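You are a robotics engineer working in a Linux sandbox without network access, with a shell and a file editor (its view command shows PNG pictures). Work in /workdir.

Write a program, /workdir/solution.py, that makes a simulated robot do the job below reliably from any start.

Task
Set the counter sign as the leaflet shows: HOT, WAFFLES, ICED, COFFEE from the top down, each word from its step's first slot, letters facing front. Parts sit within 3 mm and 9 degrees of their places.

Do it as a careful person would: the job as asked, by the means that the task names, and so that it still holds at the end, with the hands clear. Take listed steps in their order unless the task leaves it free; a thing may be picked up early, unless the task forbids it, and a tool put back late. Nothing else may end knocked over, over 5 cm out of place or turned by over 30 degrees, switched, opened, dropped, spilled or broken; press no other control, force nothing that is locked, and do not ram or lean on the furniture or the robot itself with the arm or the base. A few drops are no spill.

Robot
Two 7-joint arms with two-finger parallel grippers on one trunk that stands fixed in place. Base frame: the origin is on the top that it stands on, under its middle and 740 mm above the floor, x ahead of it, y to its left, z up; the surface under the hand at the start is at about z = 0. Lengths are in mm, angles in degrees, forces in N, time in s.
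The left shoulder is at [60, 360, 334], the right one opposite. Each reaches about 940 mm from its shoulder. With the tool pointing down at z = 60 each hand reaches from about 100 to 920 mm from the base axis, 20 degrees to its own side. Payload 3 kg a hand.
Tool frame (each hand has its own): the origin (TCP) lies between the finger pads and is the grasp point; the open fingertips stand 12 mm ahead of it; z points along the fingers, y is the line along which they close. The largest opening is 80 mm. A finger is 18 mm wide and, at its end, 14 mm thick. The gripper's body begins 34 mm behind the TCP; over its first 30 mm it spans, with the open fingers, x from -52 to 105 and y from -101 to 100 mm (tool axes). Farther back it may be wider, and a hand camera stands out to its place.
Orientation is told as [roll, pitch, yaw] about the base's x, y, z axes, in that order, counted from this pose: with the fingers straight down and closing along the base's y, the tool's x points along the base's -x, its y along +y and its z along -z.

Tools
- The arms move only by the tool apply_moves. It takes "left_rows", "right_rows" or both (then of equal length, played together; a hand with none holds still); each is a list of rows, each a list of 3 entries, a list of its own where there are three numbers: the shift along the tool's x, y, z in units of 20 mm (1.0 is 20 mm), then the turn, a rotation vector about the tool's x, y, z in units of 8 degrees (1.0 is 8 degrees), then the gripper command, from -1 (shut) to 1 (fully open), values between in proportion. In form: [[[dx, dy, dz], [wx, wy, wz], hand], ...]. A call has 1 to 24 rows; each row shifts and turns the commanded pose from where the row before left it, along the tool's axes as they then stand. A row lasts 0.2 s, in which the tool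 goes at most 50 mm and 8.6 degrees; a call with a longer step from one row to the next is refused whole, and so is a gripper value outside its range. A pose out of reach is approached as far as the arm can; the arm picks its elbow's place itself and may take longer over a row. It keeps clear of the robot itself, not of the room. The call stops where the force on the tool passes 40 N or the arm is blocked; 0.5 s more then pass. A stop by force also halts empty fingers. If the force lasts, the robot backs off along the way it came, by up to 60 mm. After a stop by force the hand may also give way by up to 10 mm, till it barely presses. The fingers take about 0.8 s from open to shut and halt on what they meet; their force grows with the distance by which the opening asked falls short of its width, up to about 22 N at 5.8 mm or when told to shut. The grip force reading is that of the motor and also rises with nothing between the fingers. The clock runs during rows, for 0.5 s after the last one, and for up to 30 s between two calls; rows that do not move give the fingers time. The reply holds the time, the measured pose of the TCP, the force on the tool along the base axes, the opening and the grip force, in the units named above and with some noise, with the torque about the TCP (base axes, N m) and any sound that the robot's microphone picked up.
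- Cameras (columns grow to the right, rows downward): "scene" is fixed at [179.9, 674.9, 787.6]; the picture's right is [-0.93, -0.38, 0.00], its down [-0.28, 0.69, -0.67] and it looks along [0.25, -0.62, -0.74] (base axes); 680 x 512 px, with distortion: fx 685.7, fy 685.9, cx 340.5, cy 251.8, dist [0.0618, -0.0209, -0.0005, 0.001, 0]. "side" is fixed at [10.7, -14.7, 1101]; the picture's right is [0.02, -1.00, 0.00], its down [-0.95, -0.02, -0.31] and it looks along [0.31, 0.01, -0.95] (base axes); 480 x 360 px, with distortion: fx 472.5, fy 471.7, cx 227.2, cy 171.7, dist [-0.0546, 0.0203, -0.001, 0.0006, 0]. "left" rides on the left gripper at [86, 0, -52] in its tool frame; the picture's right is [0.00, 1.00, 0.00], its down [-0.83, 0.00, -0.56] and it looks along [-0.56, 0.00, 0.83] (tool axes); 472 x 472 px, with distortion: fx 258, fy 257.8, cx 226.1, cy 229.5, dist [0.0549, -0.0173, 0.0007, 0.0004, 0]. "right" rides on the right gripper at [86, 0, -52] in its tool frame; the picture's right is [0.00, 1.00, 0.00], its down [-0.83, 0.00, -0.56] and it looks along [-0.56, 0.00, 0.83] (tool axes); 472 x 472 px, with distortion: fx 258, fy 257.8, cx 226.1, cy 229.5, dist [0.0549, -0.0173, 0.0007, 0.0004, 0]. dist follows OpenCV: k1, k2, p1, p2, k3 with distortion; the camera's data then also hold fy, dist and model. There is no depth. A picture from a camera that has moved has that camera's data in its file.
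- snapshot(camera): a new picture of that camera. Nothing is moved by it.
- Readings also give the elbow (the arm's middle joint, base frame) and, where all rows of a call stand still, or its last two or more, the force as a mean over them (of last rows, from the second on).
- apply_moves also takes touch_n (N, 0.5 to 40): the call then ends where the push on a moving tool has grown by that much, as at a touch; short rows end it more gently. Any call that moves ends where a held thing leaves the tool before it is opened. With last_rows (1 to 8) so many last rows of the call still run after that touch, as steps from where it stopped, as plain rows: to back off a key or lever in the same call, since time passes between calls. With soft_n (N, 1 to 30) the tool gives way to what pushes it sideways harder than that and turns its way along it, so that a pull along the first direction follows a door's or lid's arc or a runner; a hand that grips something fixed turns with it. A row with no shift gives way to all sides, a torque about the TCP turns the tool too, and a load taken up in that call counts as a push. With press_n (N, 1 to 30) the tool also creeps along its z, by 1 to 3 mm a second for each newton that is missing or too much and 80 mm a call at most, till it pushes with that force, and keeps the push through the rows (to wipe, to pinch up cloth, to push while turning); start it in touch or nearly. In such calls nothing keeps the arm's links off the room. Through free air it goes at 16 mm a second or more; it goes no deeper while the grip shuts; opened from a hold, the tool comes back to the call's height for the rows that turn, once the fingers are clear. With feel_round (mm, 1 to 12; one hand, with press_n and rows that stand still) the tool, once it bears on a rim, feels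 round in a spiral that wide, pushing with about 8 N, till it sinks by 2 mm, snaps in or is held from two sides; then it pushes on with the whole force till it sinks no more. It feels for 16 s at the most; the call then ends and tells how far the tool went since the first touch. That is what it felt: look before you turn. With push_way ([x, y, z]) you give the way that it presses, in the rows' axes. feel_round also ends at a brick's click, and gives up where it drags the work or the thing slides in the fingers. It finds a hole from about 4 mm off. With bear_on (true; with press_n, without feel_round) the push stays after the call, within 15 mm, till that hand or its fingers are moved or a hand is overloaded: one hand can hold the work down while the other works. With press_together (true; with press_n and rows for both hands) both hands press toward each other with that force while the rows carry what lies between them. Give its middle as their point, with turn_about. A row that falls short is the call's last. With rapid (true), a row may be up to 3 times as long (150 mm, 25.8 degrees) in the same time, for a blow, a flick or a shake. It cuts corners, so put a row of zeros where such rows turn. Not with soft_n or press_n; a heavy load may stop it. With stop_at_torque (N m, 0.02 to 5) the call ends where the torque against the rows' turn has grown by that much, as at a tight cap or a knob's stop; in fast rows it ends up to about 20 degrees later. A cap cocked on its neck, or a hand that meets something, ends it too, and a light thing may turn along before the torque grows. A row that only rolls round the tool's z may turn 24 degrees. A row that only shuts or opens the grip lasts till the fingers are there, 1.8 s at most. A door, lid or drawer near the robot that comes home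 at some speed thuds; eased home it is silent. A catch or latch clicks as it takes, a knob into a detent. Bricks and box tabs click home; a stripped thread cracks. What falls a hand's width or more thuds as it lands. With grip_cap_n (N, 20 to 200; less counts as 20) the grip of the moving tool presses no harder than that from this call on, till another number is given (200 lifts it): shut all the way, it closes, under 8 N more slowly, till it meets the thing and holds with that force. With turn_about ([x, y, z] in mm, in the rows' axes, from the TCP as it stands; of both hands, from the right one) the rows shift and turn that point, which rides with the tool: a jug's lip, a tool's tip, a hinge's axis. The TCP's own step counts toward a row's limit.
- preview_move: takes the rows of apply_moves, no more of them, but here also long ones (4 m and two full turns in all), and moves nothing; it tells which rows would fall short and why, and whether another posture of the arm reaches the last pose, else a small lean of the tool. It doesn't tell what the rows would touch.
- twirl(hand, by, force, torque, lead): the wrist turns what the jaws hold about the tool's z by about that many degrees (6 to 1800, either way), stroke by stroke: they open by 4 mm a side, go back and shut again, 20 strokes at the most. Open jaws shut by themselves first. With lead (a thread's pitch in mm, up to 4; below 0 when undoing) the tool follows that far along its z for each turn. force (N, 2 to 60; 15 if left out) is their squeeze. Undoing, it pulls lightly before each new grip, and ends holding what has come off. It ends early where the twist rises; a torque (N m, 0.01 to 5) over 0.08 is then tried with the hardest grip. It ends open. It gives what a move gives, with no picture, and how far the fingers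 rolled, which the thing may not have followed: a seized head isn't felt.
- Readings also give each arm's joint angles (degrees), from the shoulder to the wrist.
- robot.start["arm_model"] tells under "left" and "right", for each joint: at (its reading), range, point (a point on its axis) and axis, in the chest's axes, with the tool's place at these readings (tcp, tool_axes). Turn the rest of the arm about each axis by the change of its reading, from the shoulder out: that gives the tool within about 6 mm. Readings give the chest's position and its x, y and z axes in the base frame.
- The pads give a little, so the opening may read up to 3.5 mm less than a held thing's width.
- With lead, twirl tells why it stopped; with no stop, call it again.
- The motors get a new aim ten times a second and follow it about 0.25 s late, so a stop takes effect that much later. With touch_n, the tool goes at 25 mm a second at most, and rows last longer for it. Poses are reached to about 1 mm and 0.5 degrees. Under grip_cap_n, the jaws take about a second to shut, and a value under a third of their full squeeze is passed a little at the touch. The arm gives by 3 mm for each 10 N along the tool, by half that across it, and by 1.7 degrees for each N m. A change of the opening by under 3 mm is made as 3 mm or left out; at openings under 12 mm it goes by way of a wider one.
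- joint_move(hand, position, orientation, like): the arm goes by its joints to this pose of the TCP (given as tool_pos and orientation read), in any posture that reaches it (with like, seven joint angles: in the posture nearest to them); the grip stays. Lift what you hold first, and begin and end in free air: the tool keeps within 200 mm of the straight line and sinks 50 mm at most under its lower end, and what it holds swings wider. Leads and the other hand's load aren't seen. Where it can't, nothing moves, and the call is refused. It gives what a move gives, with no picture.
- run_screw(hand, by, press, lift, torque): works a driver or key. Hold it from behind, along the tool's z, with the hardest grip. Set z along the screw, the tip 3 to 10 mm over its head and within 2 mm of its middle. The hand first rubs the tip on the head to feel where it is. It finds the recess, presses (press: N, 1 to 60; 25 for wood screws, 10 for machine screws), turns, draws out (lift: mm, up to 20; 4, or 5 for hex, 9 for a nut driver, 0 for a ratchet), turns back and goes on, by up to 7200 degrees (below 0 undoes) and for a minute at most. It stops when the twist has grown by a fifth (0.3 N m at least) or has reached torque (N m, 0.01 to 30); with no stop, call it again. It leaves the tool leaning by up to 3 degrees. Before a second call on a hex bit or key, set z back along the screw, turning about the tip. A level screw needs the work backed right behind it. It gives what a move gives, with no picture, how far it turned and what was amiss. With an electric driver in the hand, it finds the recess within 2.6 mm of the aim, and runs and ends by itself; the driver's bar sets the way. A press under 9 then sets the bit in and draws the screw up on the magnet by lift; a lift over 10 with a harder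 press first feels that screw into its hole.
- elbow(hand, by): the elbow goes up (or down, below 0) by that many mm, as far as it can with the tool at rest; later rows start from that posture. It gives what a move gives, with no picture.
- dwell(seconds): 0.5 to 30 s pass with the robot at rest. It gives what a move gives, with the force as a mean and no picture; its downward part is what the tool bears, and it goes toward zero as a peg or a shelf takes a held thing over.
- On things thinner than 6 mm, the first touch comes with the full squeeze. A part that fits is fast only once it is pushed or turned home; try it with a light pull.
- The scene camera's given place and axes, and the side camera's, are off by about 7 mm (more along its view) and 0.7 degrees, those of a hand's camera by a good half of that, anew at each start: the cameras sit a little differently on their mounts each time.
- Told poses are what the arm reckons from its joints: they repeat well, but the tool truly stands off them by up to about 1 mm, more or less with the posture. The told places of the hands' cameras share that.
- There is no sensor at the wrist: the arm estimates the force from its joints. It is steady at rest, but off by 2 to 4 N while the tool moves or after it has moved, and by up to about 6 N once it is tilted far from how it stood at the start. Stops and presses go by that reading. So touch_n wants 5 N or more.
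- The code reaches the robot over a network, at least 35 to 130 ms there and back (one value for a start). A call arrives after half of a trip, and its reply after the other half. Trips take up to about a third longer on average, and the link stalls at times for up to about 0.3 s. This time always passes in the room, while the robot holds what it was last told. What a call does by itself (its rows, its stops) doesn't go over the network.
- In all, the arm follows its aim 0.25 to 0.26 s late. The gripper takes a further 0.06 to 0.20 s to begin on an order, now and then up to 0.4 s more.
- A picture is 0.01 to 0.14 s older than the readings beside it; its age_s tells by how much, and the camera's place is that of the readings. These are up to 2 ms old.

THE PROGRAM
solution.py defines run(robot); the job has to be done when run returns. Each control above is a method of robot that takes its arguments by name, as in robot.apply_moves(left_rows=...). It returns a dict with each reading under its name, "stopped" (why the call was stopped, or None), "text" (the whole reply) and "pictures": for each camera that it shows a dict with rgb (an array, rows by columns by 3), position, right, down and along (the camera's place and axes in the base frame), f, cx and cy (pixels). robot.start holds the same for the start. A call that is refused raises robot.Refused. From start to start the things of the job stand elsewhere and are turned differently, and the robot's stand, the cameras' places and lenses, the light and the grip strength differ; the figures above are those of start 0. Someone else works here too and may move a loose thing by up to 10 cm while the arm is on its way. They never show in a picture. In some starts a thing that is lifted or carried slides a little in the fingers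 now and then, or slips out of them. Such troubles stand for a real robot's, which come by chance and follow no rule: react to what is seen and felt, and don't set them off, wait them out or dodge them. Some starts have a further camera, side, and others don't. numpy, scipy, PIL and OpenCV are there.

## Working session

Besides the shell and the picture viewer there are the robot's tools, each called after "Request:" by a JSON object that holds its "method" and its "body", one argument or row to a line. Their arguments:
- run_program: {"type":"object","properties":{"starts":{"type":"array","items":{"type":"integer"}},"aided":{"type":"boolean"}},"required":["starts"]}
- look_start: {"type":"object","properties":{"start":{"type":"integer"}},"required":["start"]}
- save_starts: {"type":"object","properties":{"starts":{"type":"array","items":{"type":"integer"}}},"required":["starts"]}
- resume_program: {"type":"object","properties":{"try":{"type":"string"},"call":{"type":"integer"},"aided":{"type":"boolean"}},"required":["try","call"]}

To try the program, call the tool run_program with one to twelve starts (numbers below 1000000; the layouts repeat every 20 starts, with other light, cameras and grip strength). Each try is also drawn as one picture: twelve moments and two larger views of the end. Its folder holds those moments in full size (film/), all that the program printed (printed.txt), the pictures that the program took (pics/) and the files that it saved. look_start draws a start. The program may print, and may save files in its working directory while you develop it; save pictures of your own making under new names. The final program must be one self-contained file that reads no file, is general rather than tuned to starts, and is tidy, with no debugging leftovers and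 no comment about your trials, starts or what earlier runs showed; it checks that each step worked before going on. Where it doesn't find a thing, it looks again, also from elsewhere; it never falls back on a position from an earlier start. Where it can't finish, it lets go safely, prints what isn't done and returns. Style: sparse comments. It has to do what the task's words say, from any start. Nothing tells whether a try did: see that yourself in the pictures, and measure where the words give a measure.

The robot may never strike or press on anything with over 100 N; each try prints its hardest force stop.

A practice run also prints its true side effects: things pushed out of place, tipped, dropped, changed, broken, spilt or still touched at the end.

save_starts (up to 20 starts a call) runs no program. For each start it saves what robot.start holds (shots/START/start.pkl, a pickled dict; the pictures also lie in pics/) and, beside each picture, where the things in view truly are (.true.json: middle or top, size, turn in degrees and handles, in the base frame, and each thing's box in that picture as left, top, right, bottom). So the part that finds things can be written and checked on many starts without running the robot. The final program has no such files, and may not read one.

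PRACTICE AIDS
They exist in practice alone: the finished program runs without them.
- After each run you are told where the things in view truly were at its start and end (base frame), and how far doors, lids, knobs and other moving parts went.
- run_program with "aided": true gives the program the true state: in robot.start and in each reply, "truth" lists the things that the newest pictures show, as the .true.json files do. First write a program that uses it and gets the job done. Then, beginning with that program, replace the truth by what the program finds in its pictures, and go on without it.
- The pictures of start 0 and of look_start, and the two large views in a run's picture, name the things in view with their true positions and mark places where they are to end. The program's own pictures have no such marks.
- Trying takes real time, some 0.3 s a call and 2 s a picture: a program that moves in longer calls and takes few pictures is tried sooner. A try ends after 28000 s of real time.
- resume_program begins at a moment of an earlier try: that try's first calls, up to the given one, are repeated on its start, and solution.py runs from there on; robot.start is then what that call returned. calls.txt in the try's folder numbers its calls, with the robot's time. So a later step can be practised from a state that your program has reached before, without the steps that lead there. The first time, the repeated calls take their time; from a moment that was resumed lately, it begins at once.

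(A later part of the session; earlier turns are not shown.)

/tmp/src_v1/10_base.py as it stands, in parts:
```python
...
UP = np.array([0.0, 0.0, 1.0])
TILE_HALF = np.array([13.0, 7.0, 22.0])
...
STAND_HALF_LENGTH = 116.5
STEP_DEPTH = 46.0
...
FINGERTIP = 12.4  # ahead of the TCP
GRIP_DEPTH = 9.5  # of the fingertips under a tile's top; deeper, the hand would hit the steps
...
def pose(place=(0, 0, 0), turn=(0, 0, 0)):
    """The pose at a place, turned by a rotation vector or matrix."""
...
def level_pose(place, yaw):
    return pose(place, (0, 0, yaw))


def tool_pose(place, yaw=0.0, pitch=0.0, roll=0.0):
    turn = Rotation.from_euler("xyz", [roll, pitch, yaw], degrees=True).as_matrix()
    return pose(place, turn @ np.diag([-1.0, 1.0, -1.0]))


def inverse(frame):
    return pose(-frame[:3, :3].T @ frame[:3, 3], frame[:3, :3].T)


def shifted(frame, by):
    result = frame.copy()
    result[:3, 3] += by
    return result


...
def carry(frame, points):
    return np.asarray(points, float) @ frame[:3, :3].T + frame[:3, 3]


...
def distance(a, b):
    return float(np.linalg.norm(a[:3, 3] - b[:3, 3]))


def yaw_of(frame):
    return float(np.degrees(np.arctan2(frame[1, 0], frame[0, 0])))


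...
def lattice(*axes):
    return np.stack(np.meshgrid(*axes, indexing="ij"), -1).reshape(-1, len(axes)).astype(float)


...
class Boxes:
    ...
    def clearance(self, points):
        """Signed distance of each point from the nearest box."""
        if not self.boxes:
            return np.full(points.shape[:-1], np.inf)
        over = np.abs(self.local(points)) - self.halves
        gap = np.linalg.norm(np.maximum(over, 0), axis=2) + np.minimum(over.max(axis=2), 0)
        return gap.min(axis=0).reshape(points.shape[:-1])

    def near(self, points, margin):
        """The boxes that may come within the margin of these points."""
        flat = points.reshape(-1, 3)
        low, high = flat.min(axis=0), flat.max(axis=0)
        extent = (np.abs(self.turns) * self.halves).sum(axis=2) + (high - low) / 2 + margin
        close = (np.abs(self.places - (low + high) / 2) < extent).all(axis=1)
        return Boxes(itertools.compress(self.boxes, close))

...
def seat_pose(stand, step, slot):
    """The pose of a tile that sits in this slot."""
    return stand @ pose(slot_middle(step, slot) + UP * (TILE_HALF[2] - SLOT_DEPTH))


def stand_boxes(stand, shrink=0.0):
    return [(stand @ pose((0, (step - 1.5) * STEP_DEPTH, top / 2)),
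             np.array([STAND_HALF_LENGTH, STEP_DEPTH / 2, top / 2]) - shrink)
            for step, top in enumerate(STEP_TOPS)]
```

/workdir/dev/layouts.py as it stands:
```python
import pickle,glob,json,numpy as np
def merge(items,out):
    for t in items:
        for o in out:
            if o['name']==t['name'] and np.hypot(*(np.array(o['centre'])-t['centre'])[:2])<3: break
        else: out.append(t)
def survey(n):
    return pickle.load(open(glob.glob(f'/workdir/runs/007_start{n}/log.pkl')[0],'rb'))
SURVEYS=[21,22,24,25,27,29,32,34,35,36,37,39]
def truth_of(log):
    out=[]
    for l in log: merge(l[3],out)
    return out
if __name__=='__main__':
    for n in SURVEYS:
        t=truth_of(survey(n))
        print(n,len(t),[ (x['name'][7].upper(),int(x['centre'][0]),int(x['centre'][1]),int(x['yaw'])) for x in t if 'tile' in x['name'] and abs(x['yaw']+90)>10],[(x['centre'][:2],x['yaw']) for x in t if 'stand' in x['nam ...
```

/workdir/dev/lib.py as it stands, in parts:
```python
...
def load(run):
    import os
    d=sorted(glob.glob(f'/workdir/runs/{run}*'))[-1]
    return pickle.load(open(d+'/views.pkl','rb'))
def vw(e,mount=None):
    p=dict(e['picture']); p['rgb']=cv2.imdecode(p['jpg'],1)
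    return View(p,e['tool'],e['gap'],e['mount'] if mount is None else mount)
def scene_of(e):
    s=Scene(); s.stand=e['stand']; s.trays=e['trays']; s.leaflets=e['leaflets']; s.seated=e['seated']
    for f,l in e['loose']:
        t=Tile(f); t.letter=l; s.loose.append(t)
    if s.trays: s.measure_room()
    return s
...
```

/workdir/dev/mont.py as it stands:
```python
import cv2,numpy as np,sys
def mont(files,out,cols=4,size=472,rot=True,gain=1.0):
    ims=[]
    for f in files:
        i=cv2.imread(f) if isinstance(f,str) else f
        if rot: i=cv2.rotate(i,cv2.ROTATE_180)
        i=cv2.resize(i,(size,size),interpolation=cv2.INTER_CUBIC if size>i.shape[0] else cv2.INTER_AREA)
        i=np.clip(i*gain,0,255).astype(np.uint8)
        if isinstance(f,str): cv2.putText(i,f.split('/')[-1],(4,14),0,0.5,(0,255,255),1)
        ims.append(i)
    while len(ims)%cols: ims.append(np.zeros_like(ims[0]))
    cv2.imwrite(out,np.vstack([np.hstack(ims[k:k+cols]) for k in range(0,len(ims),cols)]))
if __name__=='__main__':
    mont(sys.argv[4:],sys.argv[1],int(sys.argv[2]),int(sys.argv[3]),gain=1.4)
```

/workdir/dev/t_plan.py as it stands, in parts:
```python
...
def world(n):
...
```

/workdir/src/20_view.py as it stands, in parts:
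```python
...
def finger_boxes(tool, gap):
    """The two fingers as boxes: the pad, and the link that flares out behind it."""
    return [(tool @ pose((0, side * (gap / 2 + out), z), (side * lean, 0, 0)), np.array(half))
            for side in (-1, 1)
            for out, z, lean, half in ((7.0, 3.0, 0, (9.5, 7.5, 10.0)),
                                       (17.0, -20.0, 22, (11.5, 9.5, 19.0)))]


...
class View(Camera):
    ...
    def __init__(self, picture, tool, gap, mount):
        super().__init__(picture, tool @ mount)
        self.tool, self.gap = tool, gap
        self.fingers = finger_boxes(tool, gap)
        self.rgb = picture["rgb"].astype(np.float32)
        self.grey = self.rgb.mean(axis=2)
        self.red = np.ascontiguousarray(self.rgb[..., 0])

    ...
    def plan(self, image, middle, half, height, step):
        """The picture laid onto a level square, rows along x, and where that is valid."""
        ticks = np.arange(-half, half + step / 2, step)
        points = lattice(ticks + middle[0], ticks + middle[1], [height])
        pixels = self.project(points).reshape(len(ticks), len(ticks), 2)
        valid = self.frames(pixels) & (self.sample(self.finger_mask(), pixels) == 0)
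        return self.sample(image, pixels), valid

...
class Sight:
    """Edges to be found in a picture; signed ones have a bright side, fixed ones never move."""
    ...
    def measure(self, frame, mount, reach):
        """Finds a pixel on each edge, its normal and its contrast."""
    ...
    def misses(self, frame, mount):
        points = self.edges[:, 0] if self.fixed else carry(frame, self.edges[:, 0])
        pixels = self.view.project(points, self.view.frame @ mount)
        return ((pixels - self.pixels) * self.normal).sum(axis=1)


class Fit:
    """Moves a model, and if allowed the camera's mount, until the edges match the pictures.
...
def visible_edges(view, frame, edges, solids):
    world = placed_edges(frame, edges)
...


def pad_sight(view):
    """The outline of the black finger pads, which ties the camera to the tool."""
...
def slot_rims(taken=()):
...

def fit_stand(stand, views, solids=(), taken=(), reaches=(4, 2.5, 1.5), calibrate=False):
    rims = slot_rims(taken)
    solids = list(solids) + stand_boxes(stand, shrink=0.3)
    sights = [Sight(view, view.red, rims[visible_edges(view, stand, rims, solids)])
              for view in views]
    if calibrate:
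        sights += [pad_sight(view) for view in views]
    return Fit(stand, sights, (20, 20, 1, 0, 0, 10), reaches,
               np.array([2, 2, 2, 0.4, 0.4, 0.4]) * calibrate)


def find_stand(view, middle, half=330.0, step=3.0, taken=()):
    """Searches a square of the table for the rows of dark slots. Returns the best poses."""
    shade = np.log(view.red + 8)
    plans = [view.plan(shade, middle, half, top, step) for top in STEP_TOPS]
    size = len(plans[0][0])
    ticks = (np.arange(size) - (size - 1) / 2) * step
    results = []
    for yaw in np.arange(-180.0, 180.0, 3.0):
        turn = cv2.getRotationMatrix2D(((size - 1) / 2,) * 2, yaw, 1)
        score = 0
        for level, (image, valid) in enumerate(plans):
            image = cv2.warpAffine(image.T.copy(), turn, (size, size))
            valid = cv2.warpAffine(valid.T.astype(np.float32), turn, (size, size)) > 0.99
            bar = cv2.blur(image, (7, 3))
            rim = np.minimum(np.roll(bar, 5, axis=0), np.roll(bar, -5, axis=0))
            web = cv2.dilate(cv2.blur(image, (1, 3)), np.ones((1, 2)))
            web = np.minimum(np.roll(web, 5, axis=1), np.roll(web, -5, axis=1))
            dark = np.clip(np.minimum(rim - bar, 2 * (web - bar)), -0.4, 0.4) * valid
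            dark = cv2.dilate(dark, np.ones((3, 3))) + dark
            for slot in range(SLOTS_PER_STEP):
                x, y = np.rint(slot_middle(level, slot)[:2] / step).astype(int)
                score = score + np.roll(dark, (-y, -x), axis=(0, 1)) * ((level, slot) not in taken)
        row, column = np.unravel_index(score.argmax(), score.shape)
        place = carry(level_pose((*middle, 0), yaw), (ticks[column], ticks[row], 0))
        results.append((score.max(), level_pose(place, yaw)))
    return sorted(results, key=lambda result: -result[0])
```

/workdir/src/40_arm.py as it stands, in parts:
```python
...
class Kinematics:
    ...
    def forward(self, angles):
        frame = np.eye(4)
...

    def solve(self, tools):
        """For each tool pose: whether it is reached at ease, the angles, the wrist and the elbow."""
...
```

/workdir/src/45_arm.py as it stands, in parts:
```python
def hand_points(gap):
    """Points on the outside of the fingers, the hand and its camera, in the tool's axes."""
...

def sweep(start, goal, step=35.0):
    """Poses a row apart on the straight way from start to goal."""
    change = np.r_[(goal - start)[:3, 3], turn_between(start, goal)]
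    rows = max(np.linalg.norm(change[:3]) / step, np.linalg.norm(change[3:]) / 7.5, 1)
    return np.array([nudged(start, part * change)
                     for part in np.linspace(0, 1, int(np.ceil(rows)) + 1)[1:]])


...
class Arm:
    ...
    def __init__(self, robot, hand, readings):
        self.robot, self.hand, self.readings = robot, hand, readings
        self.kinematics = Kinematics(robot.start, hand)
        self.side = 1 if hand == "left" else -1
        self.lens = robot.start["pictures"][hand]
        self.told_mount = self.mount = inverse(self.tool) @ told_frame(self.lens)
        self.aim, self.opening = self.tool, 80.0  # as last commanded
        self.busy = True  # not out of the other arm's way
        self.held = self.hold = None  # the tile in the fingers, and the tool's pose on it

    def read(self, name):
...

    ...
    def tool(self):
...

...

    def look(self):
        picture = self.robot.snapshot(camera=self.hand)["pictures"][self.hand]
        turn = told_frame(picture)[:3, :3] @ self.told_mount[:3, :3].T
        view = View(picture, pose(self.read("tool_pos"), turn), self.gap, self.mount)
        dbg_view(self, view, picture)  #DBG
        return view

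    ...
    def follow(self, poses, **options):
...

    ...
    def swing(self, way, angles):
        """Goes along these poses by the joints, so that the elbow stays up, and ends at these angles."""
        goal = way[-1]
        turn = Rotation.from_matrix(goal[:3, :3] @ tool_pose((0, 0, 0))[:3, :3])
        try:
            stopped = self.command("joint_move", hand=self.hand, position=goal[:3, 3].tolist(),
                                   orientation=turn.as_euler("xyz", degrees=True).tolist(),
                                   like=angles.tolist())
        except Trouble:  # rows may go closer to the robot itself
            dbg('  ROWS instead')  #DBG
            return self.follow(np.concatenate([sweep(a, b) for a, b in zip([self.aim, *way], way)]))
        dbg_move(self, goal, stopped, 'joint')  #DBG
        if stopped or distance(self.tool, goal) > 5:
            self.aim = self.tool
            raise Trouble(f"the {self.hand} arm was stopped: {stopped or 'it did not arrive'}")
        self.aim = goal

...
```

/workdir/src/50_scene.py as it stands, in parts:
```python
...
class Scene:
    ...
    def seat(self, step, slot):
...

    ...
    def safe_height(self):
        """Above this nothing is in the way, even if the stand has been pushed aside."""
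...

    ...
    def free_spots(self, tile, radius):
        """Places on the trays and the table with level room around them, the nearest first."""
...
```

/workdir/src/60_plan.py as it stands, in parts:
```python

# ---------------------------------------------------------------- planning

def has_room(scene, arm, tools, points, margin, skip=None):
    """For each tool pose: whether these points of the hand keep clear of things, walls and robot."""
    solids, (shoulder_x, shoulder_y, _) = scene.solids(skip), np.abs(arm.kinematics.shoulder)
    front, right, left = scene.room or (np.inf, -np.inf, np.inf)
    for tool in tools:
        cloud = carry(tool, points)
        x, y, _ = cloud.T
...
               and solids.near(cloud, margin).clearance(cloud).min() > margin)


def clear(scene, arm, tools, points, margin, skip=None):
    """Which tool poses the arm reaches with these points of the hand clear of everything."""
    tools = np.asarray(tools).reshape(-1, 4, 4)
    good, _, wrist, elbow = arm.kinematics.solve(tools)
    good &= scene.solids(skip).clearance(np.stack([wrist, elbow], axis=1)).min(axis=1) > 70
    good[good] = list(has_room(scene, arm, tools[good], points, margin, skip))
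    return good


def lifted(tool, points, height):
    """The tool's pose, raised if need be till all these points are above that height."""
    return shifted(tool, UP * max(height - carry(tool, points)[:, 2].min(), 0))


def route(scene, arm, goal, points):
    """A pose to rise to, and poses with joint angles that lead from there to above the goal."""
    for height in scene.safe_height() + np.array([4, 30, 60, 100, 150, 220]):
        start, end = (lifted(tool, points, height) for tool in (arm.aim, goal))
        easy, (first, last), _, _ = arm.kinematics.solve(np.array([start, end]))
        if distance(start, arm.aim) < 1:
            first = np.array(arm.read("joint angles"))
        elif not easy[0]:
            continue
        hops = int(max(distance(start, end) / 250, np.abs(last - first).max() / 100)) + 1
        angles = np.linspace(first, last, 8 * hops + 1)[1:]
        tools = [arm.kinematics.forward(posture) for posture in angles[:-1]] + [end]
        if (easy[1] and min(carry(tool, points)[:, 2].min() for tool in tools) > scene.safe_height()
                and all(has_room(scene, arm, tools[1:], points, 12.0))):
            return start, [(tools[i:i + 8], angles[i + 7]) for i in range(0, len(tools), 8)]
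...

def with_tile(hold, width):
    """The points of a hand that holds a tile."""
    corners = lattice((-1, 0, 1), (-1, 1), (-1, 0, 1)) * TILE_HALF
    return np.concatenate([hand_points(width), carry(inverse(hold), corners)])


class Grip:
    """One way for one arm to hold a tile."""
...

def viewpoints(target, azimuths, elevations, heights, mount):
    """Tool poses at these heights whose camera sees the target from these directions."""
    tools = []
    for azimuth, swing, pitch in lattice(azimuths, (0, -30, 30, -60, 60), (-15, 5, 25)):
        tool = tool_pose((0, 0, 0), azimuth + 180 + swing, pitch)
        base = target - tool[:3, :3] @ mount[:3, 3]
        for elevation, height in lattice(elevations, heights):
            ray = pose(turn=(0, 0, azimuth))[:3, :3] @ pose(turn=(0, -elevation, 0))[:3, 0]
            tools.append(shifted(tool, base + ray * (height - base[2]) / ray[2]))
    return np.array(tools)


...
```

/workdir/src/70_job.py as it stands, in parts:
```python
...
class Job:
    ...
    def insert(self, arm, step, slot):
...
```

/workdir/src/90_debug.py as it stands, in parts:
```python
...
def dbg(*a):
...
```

View /workdir/view/a.png

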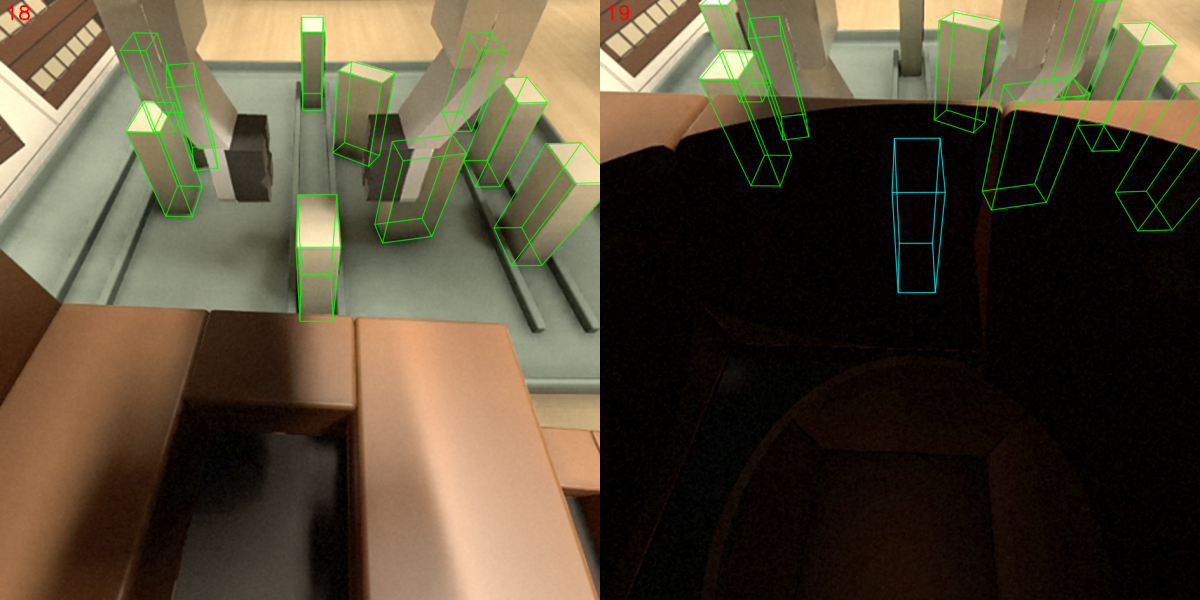

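```bash
cd /workdir && python3 - <<'EOF'
p='src/20_view.py'; s=open(p).read()
s=s.replace('''def fit_stand(''','''def stand_outline():
    """The ends of the steps and the back edge of the highest, which stand out from the table."""
    edges = [((side * STAND_HALF_LENGTH, (step - 1.5 + part) * STEP_DEPTH, top), (0, 9, 0), (side, 0, 0))
             for step, top in enumerate(STEP_TOPS) for side in (-1, 1) for part in (-0.22, 0.22)]
    edges += [((x, 2 * STEP_DEPTH, STEP_TOPS[-1]), (9, 0, 0), (0, 1, 0)) for x in range(-100, 101, 20)]
    return np.array(edges, float)


def fit_stand(''')
open(p,'w').write(s)
EOF
cd dev && cat > t_outline.py <<'EOF'
from lib import *
import sys
rows=[]
for run in sys.argv[1:]:
    L=load(run)
    for i,e in enumerate(L):
        if e['hold'] is None or i%2: continue
        v=vw(e); s=scene_of(e)
        things=[(s.seat(*k),TILE_HALF+1) for k in s.seated]+[(v.tool@inverse(e['hold']),TILE_HALF+1)]
        fit=fit_stand(s.stand,[v],things,s.seated)
        if fit.count<50 or fit.share<.9: continue
        E=stand_outline(); keep=visible_edges(v,fit.frame,E,things+stand_boxes(fit.frame,.3))
        if not keep.any(): continue
        sg=Sight(v,v.rgb,E[keep],signed=False); c=sg.measure(fit.frame,np.eye(4),2.5); m=sg.misses(fit.frame,np.eye(4))
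        eye=carry(inverse(fit.frame),v.eye)
        for ed,cc,mm in zip(E[keep],c,m):
            sil=(eye-ed[0])@ed[2]<0
            rows.append((ed[2,1]>0,sil,cc,mm,np.linalg.norm(eye-ed[0])))
R=np.array(rows,float)
for a in (0,1):
  for b in (0,1):
    r=R[(R[:,0]==a)&(R[:,1]==b)]
    if len(r): print('back' if a else 'end','silhouette' if b else 'inner',len(r),'contrast',np.percentile(r[:,2],[10,50]),'miss px',np.percentile(r[:,3],[10,50,90]),'mm',np.median(r[:,3]*r[:,4]/258))
EOF
python3 t_outline.py 018_start4{1,2,3,4,6,7,8,9}
```

```text
end inner 81 contrast [0.16 0.37] miss px [-0.61 -0.    0.76] mm -0.0016218081613259437
end silhouette 94 contrast [0.31 0.47] miss px [-0.24  0.21  0.5 ] mm 0.20996707781743817
back silhouette 111 contrast [0.32 0.63] miss px [-0.26  0.21  0.49] mm 0.19353466887126158
```

```bash
cd /workdir && cp -r src /tmp/src_v2 && python3 - <<'EOF'
p='src/20_view.py'; s=open(p).read()
a=s.index('def stand_outline'); b=s.index('def find_stand(')
s=s[:a]+'''def stand_outline():
    """The ends of the steps and the back edge of the highest, which stand out from the table."""
    ends = [((side * (STAND_HALF_LENGTH - 0.1), (step - 1.5) * STEP_DEPTH + y, top), (0, 9, 0), (side, 0, 0))
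            for step, top in enumerate(STEP_TOPS) for side in (-1, 1) for y in (-10, 10)]
    back = [((x, 2 * STEP_DEPTH - 0.2, STEP_TOPS[-1]), (9, 0, 0), (0, 1, 0)) for x in range(-100, 101, 20)]
    return np.array(ends + back, float)


def fit_stand(stand, views, taken=(), others=(), reaches=(4, 2.5, 1.5), calibrate=False):
    solids = [*others, *stand_boxes(stand, shrink=0.4),
              *((seat_pose(stand, *key), TILE_HALF + 1) for key in taken)]
    rims, outline, sights = slot_rims(taken), stand_outline(), []
    for view in views:
        sights += [Sight(view, view.red, rims[visible_edges(view, stand, rims, solids)]),
                   Sight(view, view.rgb, outline[visible_edges(view, stand, outline, solids)], signed=False)]
        sights += [pad_sight(view)] if calibrate else []
    return Fit(stand, sights, (20, 20, 1, 0, 0, 10), reaches,
               np.array([2, 2, 2, 0.4, 0.4, 0.4]) * calibrate)


'''+s[b:]
s=s.replace("def find_stand(view, middle, half=330.0, step=3.0, taken=()):","def find_stand(view, middle, taken=(), half=330.0, step=3.0):")
s=s.replace("self.fingers = finger_boxes(tool, gap)","self.blinds = finger_boxes(tool, gap)").replace("self.fingers","self.blinds").replace("finger_mask","blind_mask")
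open(p,'w').write(s)
p='src/38_room.py'; s=open(p).read(); s=s.replace("finger_mask","blind_mask"); open(p,'w').write(s)

p='src/45_arm.py'; s=open(p).read()
s=s.replace('''        self.held = self.hold = None  # the tile in the fingers, and the tool's pose on it
''','''        self.held = self.grip = None  # the tile in the fingers, and the grip as it was planned
        self.hold = None  # the tool's pose on that tile, as last seen
''')
s=s.replace('''    def look(self):''','''    def points(self, opening=0.0):
        if self.held:
            return with_tile(self.hold, self.grip.width)
        return hand_points(max(self.gap, opening))

    def placing(self, target):
        """The tool pose that brings the lower end of the held tile to where it is in the target."""
        tool, foot = target @ self.grip.hold, -target[2, :3] * TILE_HALF
        return shifted(tool, carry(target, foot) - carry(tool @ inverse(self.hold), foot))

    def look(self):''')
s=s.replace('''def sweep(''','''def with_tile(hold, width):
    """The points of a hand that holds a tile."""
    corners = lattice((-1, 0, 1), (-1, 1), (-1, 0, 1)) * TILE_HALF
    return np.concatenate([hand_points(width), carry(inverse(hold), corners)])


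def sweep(''')
s=s.replace('''        except Trouble:  # rows may go closer to the robot itself
            dbg('  ROWS instead')  #DBG
            return self.follow(np.concatenate([sweep(a, b) for a, b in zip([self.aim, *way], way)]))
''','''        except Trouble:  # rows may go closer to the robot itself
            dbg('  ROWS instead')  #DBG
            self.follow(np.concatenate([sweep(a, b) for a, b in zip([self.aim, *way], way)]))
            return
''')
open(p,'w').write(s)

p='src/60_plan.py'; s=open(p).read()
a=s.index('def has_room('); b=s.index('def viewpoints(')
s=s[:a]+'''def has_room(scene, arm, tools, points, margin, skip=None):
    """For each tool pose: whether these points of the hand keep clear of things, walls and robot."""
    solids, (shoulder_x, shoulder_y, _) = scene.solids(skip), np.abs(arm.kinematics.shoulder)
    front, right, left = scene.room or (np.inf, -np.inf, np.inf)
    for tool in tools:
        cloud = carry(tool, points)
        x, y, _ = cloud.T
        yield (np.hypot(x - shoulder_x, np.abs(y) - shoulder_y).min() > 106
               and np.hypot(x, y).min() > 85 and x.max() < front and right < y.min() < y.max() < left
               and (solids.near(cloud, np.max(margin)).clearance(cloud) > margin).all())


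def clear(scene, arm, tools, points, margin, skip=None):
    """Which tool poses the arm reaches with these points of the hand clear of everything."""
    tools = np.asarray(tools).reshape(-1, 4, 4)
    good, _, wrist, elbow = arm.kinematics.solve(tools)
    good &= scene.solids(skip).clearance(np.stack([wrist, elbow], axis=1)).min(axis=1) > 70
    good[good] = list(has_room(scene, arm, tools[good], points, margin, skip))
    return good


def lifted(tool, points, height):
    """The tool's pose, raised if need be till all these points are above that height."""
    return shifted(tool, UP * max(height - carry(tool, points)[:, 2].min(), 0))


def hops_through(scene, arm, stops, points, skip):
    """Short joint moves from stop to stop, each as the poses on its way and its last angles."""
    easy, postures, _, _ = arm.kinematics.solve(np.array(stops))
    if not easy[1:].all():
        return None
    hops = []
    for start, end, first, last in zip(stops, stops[1:], postures, postures[1:]):
        count = int(max(distance(start, end) / 250, np.abs(last - first).max() / 100)) + 1
        angles = np.linspace(first, last, 8 * count + 1)[1:]
        tools = [arm.kinematics.forward(posture) for posture in angles[:-1]] + [end]
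        if (min(carry(tool, points)[:, 2].min() for tool in tools) < scene.safe_height()
                or not all(has_room(scene, arm, tools[not hops:], points, 10.0, skip))):
            return None
        hops += [(tools[i:i + 8], angles[i + 7]) for i in range(0, len(tools), 8)]
    return hops


def route(scene, arm, start, goal, points, skip=None):
    """A pose to rise to and the hops that lead from there to above the goal, or None."""
    gate = tool_pose((450, 0, 270), -45 * arm.side)
    under_other_hand = (max(start[2, 3], goal[2, 3]) > 400
                        and min(start[1, 3] * arm.side, goal[1, 3] * arm.side) < -100)
    for heights, detour in itertools.product(((4, 30, 60), (100, 160)), range(5)):
        for height in scene.safe_height() + np.array(heights):
            first, last = (lifted(tool, points, height) for tool in (start, goal))
            out, back = (shifted(tool, (80, 0, 0)) for tool in (first, last))
            vias = ([], [gate], [out], [back], [out, gate, back])[detour]
            if under_other_hand and detour not in (1, 4):
                continue
            if distance(first, start) < 1 or arm.kinematics.solve(first[None])[0][0]:
                hops = hops_through(scene, arm, [first, *vias, last], points, skip)
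                if hops:
                    return first, hops
    return None


def resting_axes(frame):
    """The turn of the tile's frame that brings its most vertical axis up, and the halves then."""
    axis = np.abs(frame[2, :3]).argmax()
    z = np.eye(3)[axis] * np.sign(frame[2, axis])
    x = np.eye(3)[1 if axis == 0 else 0]
    turn = np.column_stack([x, np.cross(z, x), z])
    return pose(turn=turn), np.abs(turn.T) @ TILE_HALF


def quarters(frame):
    """How many quarter turns a tile lies from upright."""
    return 1 - int(round(resting_axes(frame)[0][2, 2]))


class Grip:
    """One way for one arm to hold a resting tile, from above or leaning; hold is in its frame."""

    def __init__(self, arm, frame, yaw, lean=0.0, shift=0.0):
        turn, half = resting_axes(frame)
        along, across = half[:2] if yaw % 180 == 0 else half[1::-1]
        sin, cos = abs(np.sin(np.radians(lean))), np.cos(np.radians(lean))
        depth = min(GRIP_DEPTH + 9 * sin, 2 * half[2] - 2)
        place = (shift * max(along - 9, 0), 0, half[2] - depth + FINGERTIP * cos + 9 * sin)
        self.hold = turn @ pose(turn=UP * yaw) @ tool_pose(place, pitch=lean)
        self.arm, self.width, self.key = arm, 2 * across, (arm.hand, yaw, lean, shift)

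    def fits(self, scene, tile, frames, room=ROOMY):
        """At which of these poses of the tile the hand has room to come and go."""
        spare, for_fingers, for_body = room
        tools = np.asarray(frames).reshape(-1, 4, 4) @ self.hold
        good, points = tools[:, 2, 2] < -0.4, hand_points(self.width + spare)
        margin = np.where(points[:, 2] > -30, for_fingers, for_body)
        for height in (tools[:, 2, 3] + 0, tools[:, 2, 3] + 30, tools[:, 2, 3] + 70, scene.safe_height() + 60):
            if good.any():
                tools[:, 2, 3] = height
                good[good] = clear(scene, self.arm, tools[good], points, margin, tile)
        return good


def plain_grips(arms, frame, leans=(0, 20, -20, 35, -32, 45, 52, 58), shifts=(0,)):
    grips = [Grip(arm, frame, yaw, lean, shift) for lean in leans for shift in shifts for arm in arms
             for yaw in (0, 180, 90, 270)]
    return [grip for grip in grips if grip.width < 30 or abs(grip.key[2]) < 30]


def tipping_grips(arms, frame):
    """Grips that reach from one end of the tile, each with the side that is up once it is tipped."""
    options = []
    for lean, arm, yaw in itertools.product((50, -30, 46, -26), arms, (0, 180, 90, 270)):
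        grip = Grip(arm, frame, yaw, lean, np.sign(lean))
        up = resting_axes(frame)[0][:3, :3] @ pose(turn=UP * yaw)[:3, 0] * np.sign(lean)
        if grip.width < 30 and round(1 - up[2]) < quarters(frame):
            options.append((grip, up.round()))
    return options


def rests(scene, tile, up, yaws, radius):
    """Poses on free, level spots in which this side of the tile is up."""
    turn, half = resting_axes(pose(turn=np.array([np.zeros(3), np.zeros(3), up])))
    return np.array([level_pose(spot + UP * half[2], yaw) @ inverse(turn)
                     for spot in scene.free_spots(tile, radius)[:300:3] for yaw in yaws])


def transfers(scene, tile, grips, poses, then=None):
    """Grips and resting poses to which they can take the tile, so that one of the next fits."""
    for first in range(0, len(poses) if grips else 0, 48):
        batch = poses[first:first + 48]
        if then is not None:
            batch = batch[np.any([grip.fits(scene, tile, batch, AMPLE) for grip in then], axis=0)]
        for grip in grips if len(batch) else ():
            for rest in batch[grip.fits(scene, tile, batch, AMPLE)][:1]:
                yield grip, rest


def plan_moves(scene, arms, tile, seat):
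    """Grips on this tile and where each takes it: to the seat, or else to a better resting pose."""
    arms = sorted(arms, key=lambda arm: np.linalg.norm(arm.kinematics.shoulder - tile.frame[:3, 3]))
    seating = [Grip(arm, seat, yaw) for arm in arms for yaw in (0, 180)]
    seating = [grip for grip in seating if grip.fits(scene, tile, seat, TIGHT)[0]]
    tipping, up = tipping_grips(arms, tile.frame), resting_axes(tile.frame)[0][:3, 2]
    yaws = yaw_of(seat) + np.array([0, 45, -45, 90, -90, 135, -135, 180])
    for room in (ROOMY, TIGHT) if seating else ():
        def usable(grips):
            return [grip for grip in grips if grip.fits(scene, tile, tile.frame, room)[0]]

        if not tipping:
            yield from ((grip, seat) for grip in usable(seating))
        for grip, side in tipping:
            if usable([grip]):
                yield from itertools.islice(transfers(scene, tile, [grip], rests(scene, tile, side, yaws, 30),
                                                      seating if side[2] > 0 else None), 2)
        grips = usable(plain_grips(arms, tile.frame)) or usable(plain_grips(arms, tile.frame, shifts=(-1, 1)))
        yield from itertools.islice(transfers(scene, tile, grips, rests(scene, tile, up, yaws, 30 if tipping else 24),
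                                              [grip for grip, _ in tipping] or seating), 12)


'''+s[b:]
s=s.replace('''# ---------------------------------------------------------------- planning
''','''# ---------------------------------------------------------------- planning

# Room for a grip: the opening beyond the tile's width, the margins of the fingers and of the hand.
AMPLE, ROOMY, TIGHT = (14.0, 1.5, 6.0), (8.0, 1.5, 5.0), (3.5, 0.3, 1.5)
''')
open(p,'w').write(s)
EOF
cat > /tmp/t.py <<'EOF'
import sys; sys.path.insert(0,'/workdir/dev')
from t_plan import *
s,arms=world(0)
for f in (pose((400,200,11),(90,0,0)),pose((400,200,17),(0,90,0)),pose((400,200,26),(180,0,0))):
    for g,up in tipping_grips(arms[:1],f):
        T=f@g.hold; print(quarters(f),g.key,g.width,up,(T[:3,3]-f[:3,3]),'dir in tile',g.hold[:3,2],'tcp',g.hold[:3,3])
EOF
python3 /tmp/t.py
```

```text
1 ('left', 270, 50, np.int64(1)) 26.0 [-0.  0.  1.] [  0.   -13.     9.86] dir in tile [ 0.   -0.64 -0.77] tcp [-0.    9.86 13.  ]
1 ('left', 90, -30, np.int64(-1)) 26.0 [-0. -0.  1.] [  0.   -13.    10.24] dir in tile [ 0.   -0.87 -0.5 ] tcp [-0.   10.24 13.  ]
1 ('left', 270, 46, np.int64(1)) 26.0 [-0.  0.  1.] [  0.   -13.    10.09] dir in tile [ 0.   -0.69 -0.72] tcp [-0.   10.09 13.  ]
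1 ('left', 90, -26, np.int64(-1)) 26.0 [-0. -0.  1.] [  0.   -13.    10.09] dir in tile [ 0.   -0.9  -0.44] tcp [-0.   10.09 13.  ]
1 ('left', 270, 50, np.int64(1)) 14.0 [ 0. -0.  1.] [13.    0.   11.47] dir in tile [ 0.64  0.   -0.77] tcp [-11.47  -0.    13.  ]
1 ('left', 90, -30, np.int64(-1)) 14.0 [-0. -0.  1.] [13.    0.   14.24] dir in tile [ 0.87  0.   -0.5 ] tcp [-14.24  -0.    13.  ]
1 ('left', 270, 46, np.int64(1)) 14.0 [ 0. -0.  1.] [13.    0.   12.11] dir in tile [ 0.69  0.   -0.72] tcp [-12.11  -0.    13.  ]
1 ('left', 90, -26, np.int64(-1)) 14.0 [-0. -0.  1.] [13.    0.   14.65] dir in tile [ 0.9   0.   -0.44] tcp [-14.65  -0.    13.  ]
2 ('left', 0, 50, np.int64(1)) 14.0 [1. 0. 0.] [ 4.    0.   20.47] dir in tile [-0.77  0.    0.64] tcp [  4.     0.   -20.47]
2 ('left', 180, 50, np.int64(1)) 14.0 [-1. -0.  0.] [-4.    0.   20.47] dir in tile [0.77 0.   0.64] tcp [ -4.    -0.   -20.47]
2 ('left', 90, 50, np.int64(1)) 26.0 [ 0. -1.  0.] [ 0.    0.   20.47] dir in tile [-0.    0.77  0.64] tcp [  0.     0.   -20.47]
2 ('left', 270, 50, np.int64(1)) 26.0 [-0.  1.  0.] [ 0.    0.   20.47] dir in tile [ 0.   -0.77  0.64] tcp [  0.     0.   -20.47]
2 ('left', 0, -30, np.int64(-1)) 14.0 [-1. -0. -0.] [-4.    0.   23.24] dir in tile [0.5  0.   0.87] tcp [ -4.     0.   -23.24]
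2 ('left', 180, -30, np.int64(-1)) 14.0 [ 1.  0. -0.] [ 4.    0.   23.24] dir in tile [-0.5  -0.    0.87] tcp [  4.     0.   -23.24]
2 ('left', 90, -30, np.int64(-1)) 26.0 [-0.  1. -0.] [ 0.    0.   23.24] dir in tile [ 0.   -0.5   0.87] tcp [  0.     0.   -23.24]
2 ('left', 270, -30, np.int64(-1)) 26.0 [ 0. -1. -0.] [ 0.    0.   23.24] dir in tile [-0.    0.5   0.87] tcp [  0.     0.   -23.24]
2 ('left', 0, 46, np.int64(1)) 14.0 [1. 0. 0.] [ 4.    0.   21.11] dir in tile [-0.72  0.    0.69] tcp [  4.     0.   -21.11]
2 ('left', 180, 46, np.int64(1)) 14.0 [-1. -0.  0.] [-4.    0.   21.11] dir in tile [0.72 0.   0.69] tcp [ -4.    -0.   -21.11]
2 ('left', 90, 46, np.int64(1)) 26.0 [ 0. -1.  0.] [ 0.    0.   21.11] dir in tile [-0.    0.72  0.69] tcp [  0.     0.   -21.11]
2 ('left', 270, 46, np.int64(1)) 26.0 [-0.  1.  0.] [ 0.    0.   21.11] dir in tile [ 0.   -0.72  0.69] tcp [  0.     0.   -21.11]
2 ('left', 0, -26, np.int64(-1)) 14.0 [-1. -0. -0.] [-4.    0.   23.65] dir in tile [0.44 0.   0.9 ] tcp [ -4.     0.   -23.65]
2 ('left', 180, -26, np.int64(-1)) 14.0 [ 1.  0. -0.] [ 4.    0.   23.65] dir in tile [-0.44 -0.    0.9 ] tcp [  4.     0.   -23.65]
2 ('left', 90, -26, np.int64(-1)) 26.0 [-0.  1. -0.] [ 0.    0.   23.65] dir in tile [ 0.   -0.44  0.9 ] tcp [  0.     0.   -23.65]
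2 ('left', 270, -26, np.int64(-1)) 26.0 [ 0. -1. -0.] [ 0.    0.   23.65] dir in tile [-0.    0.44  0.9 ] tcp [  0.     0.   -23.65]
```

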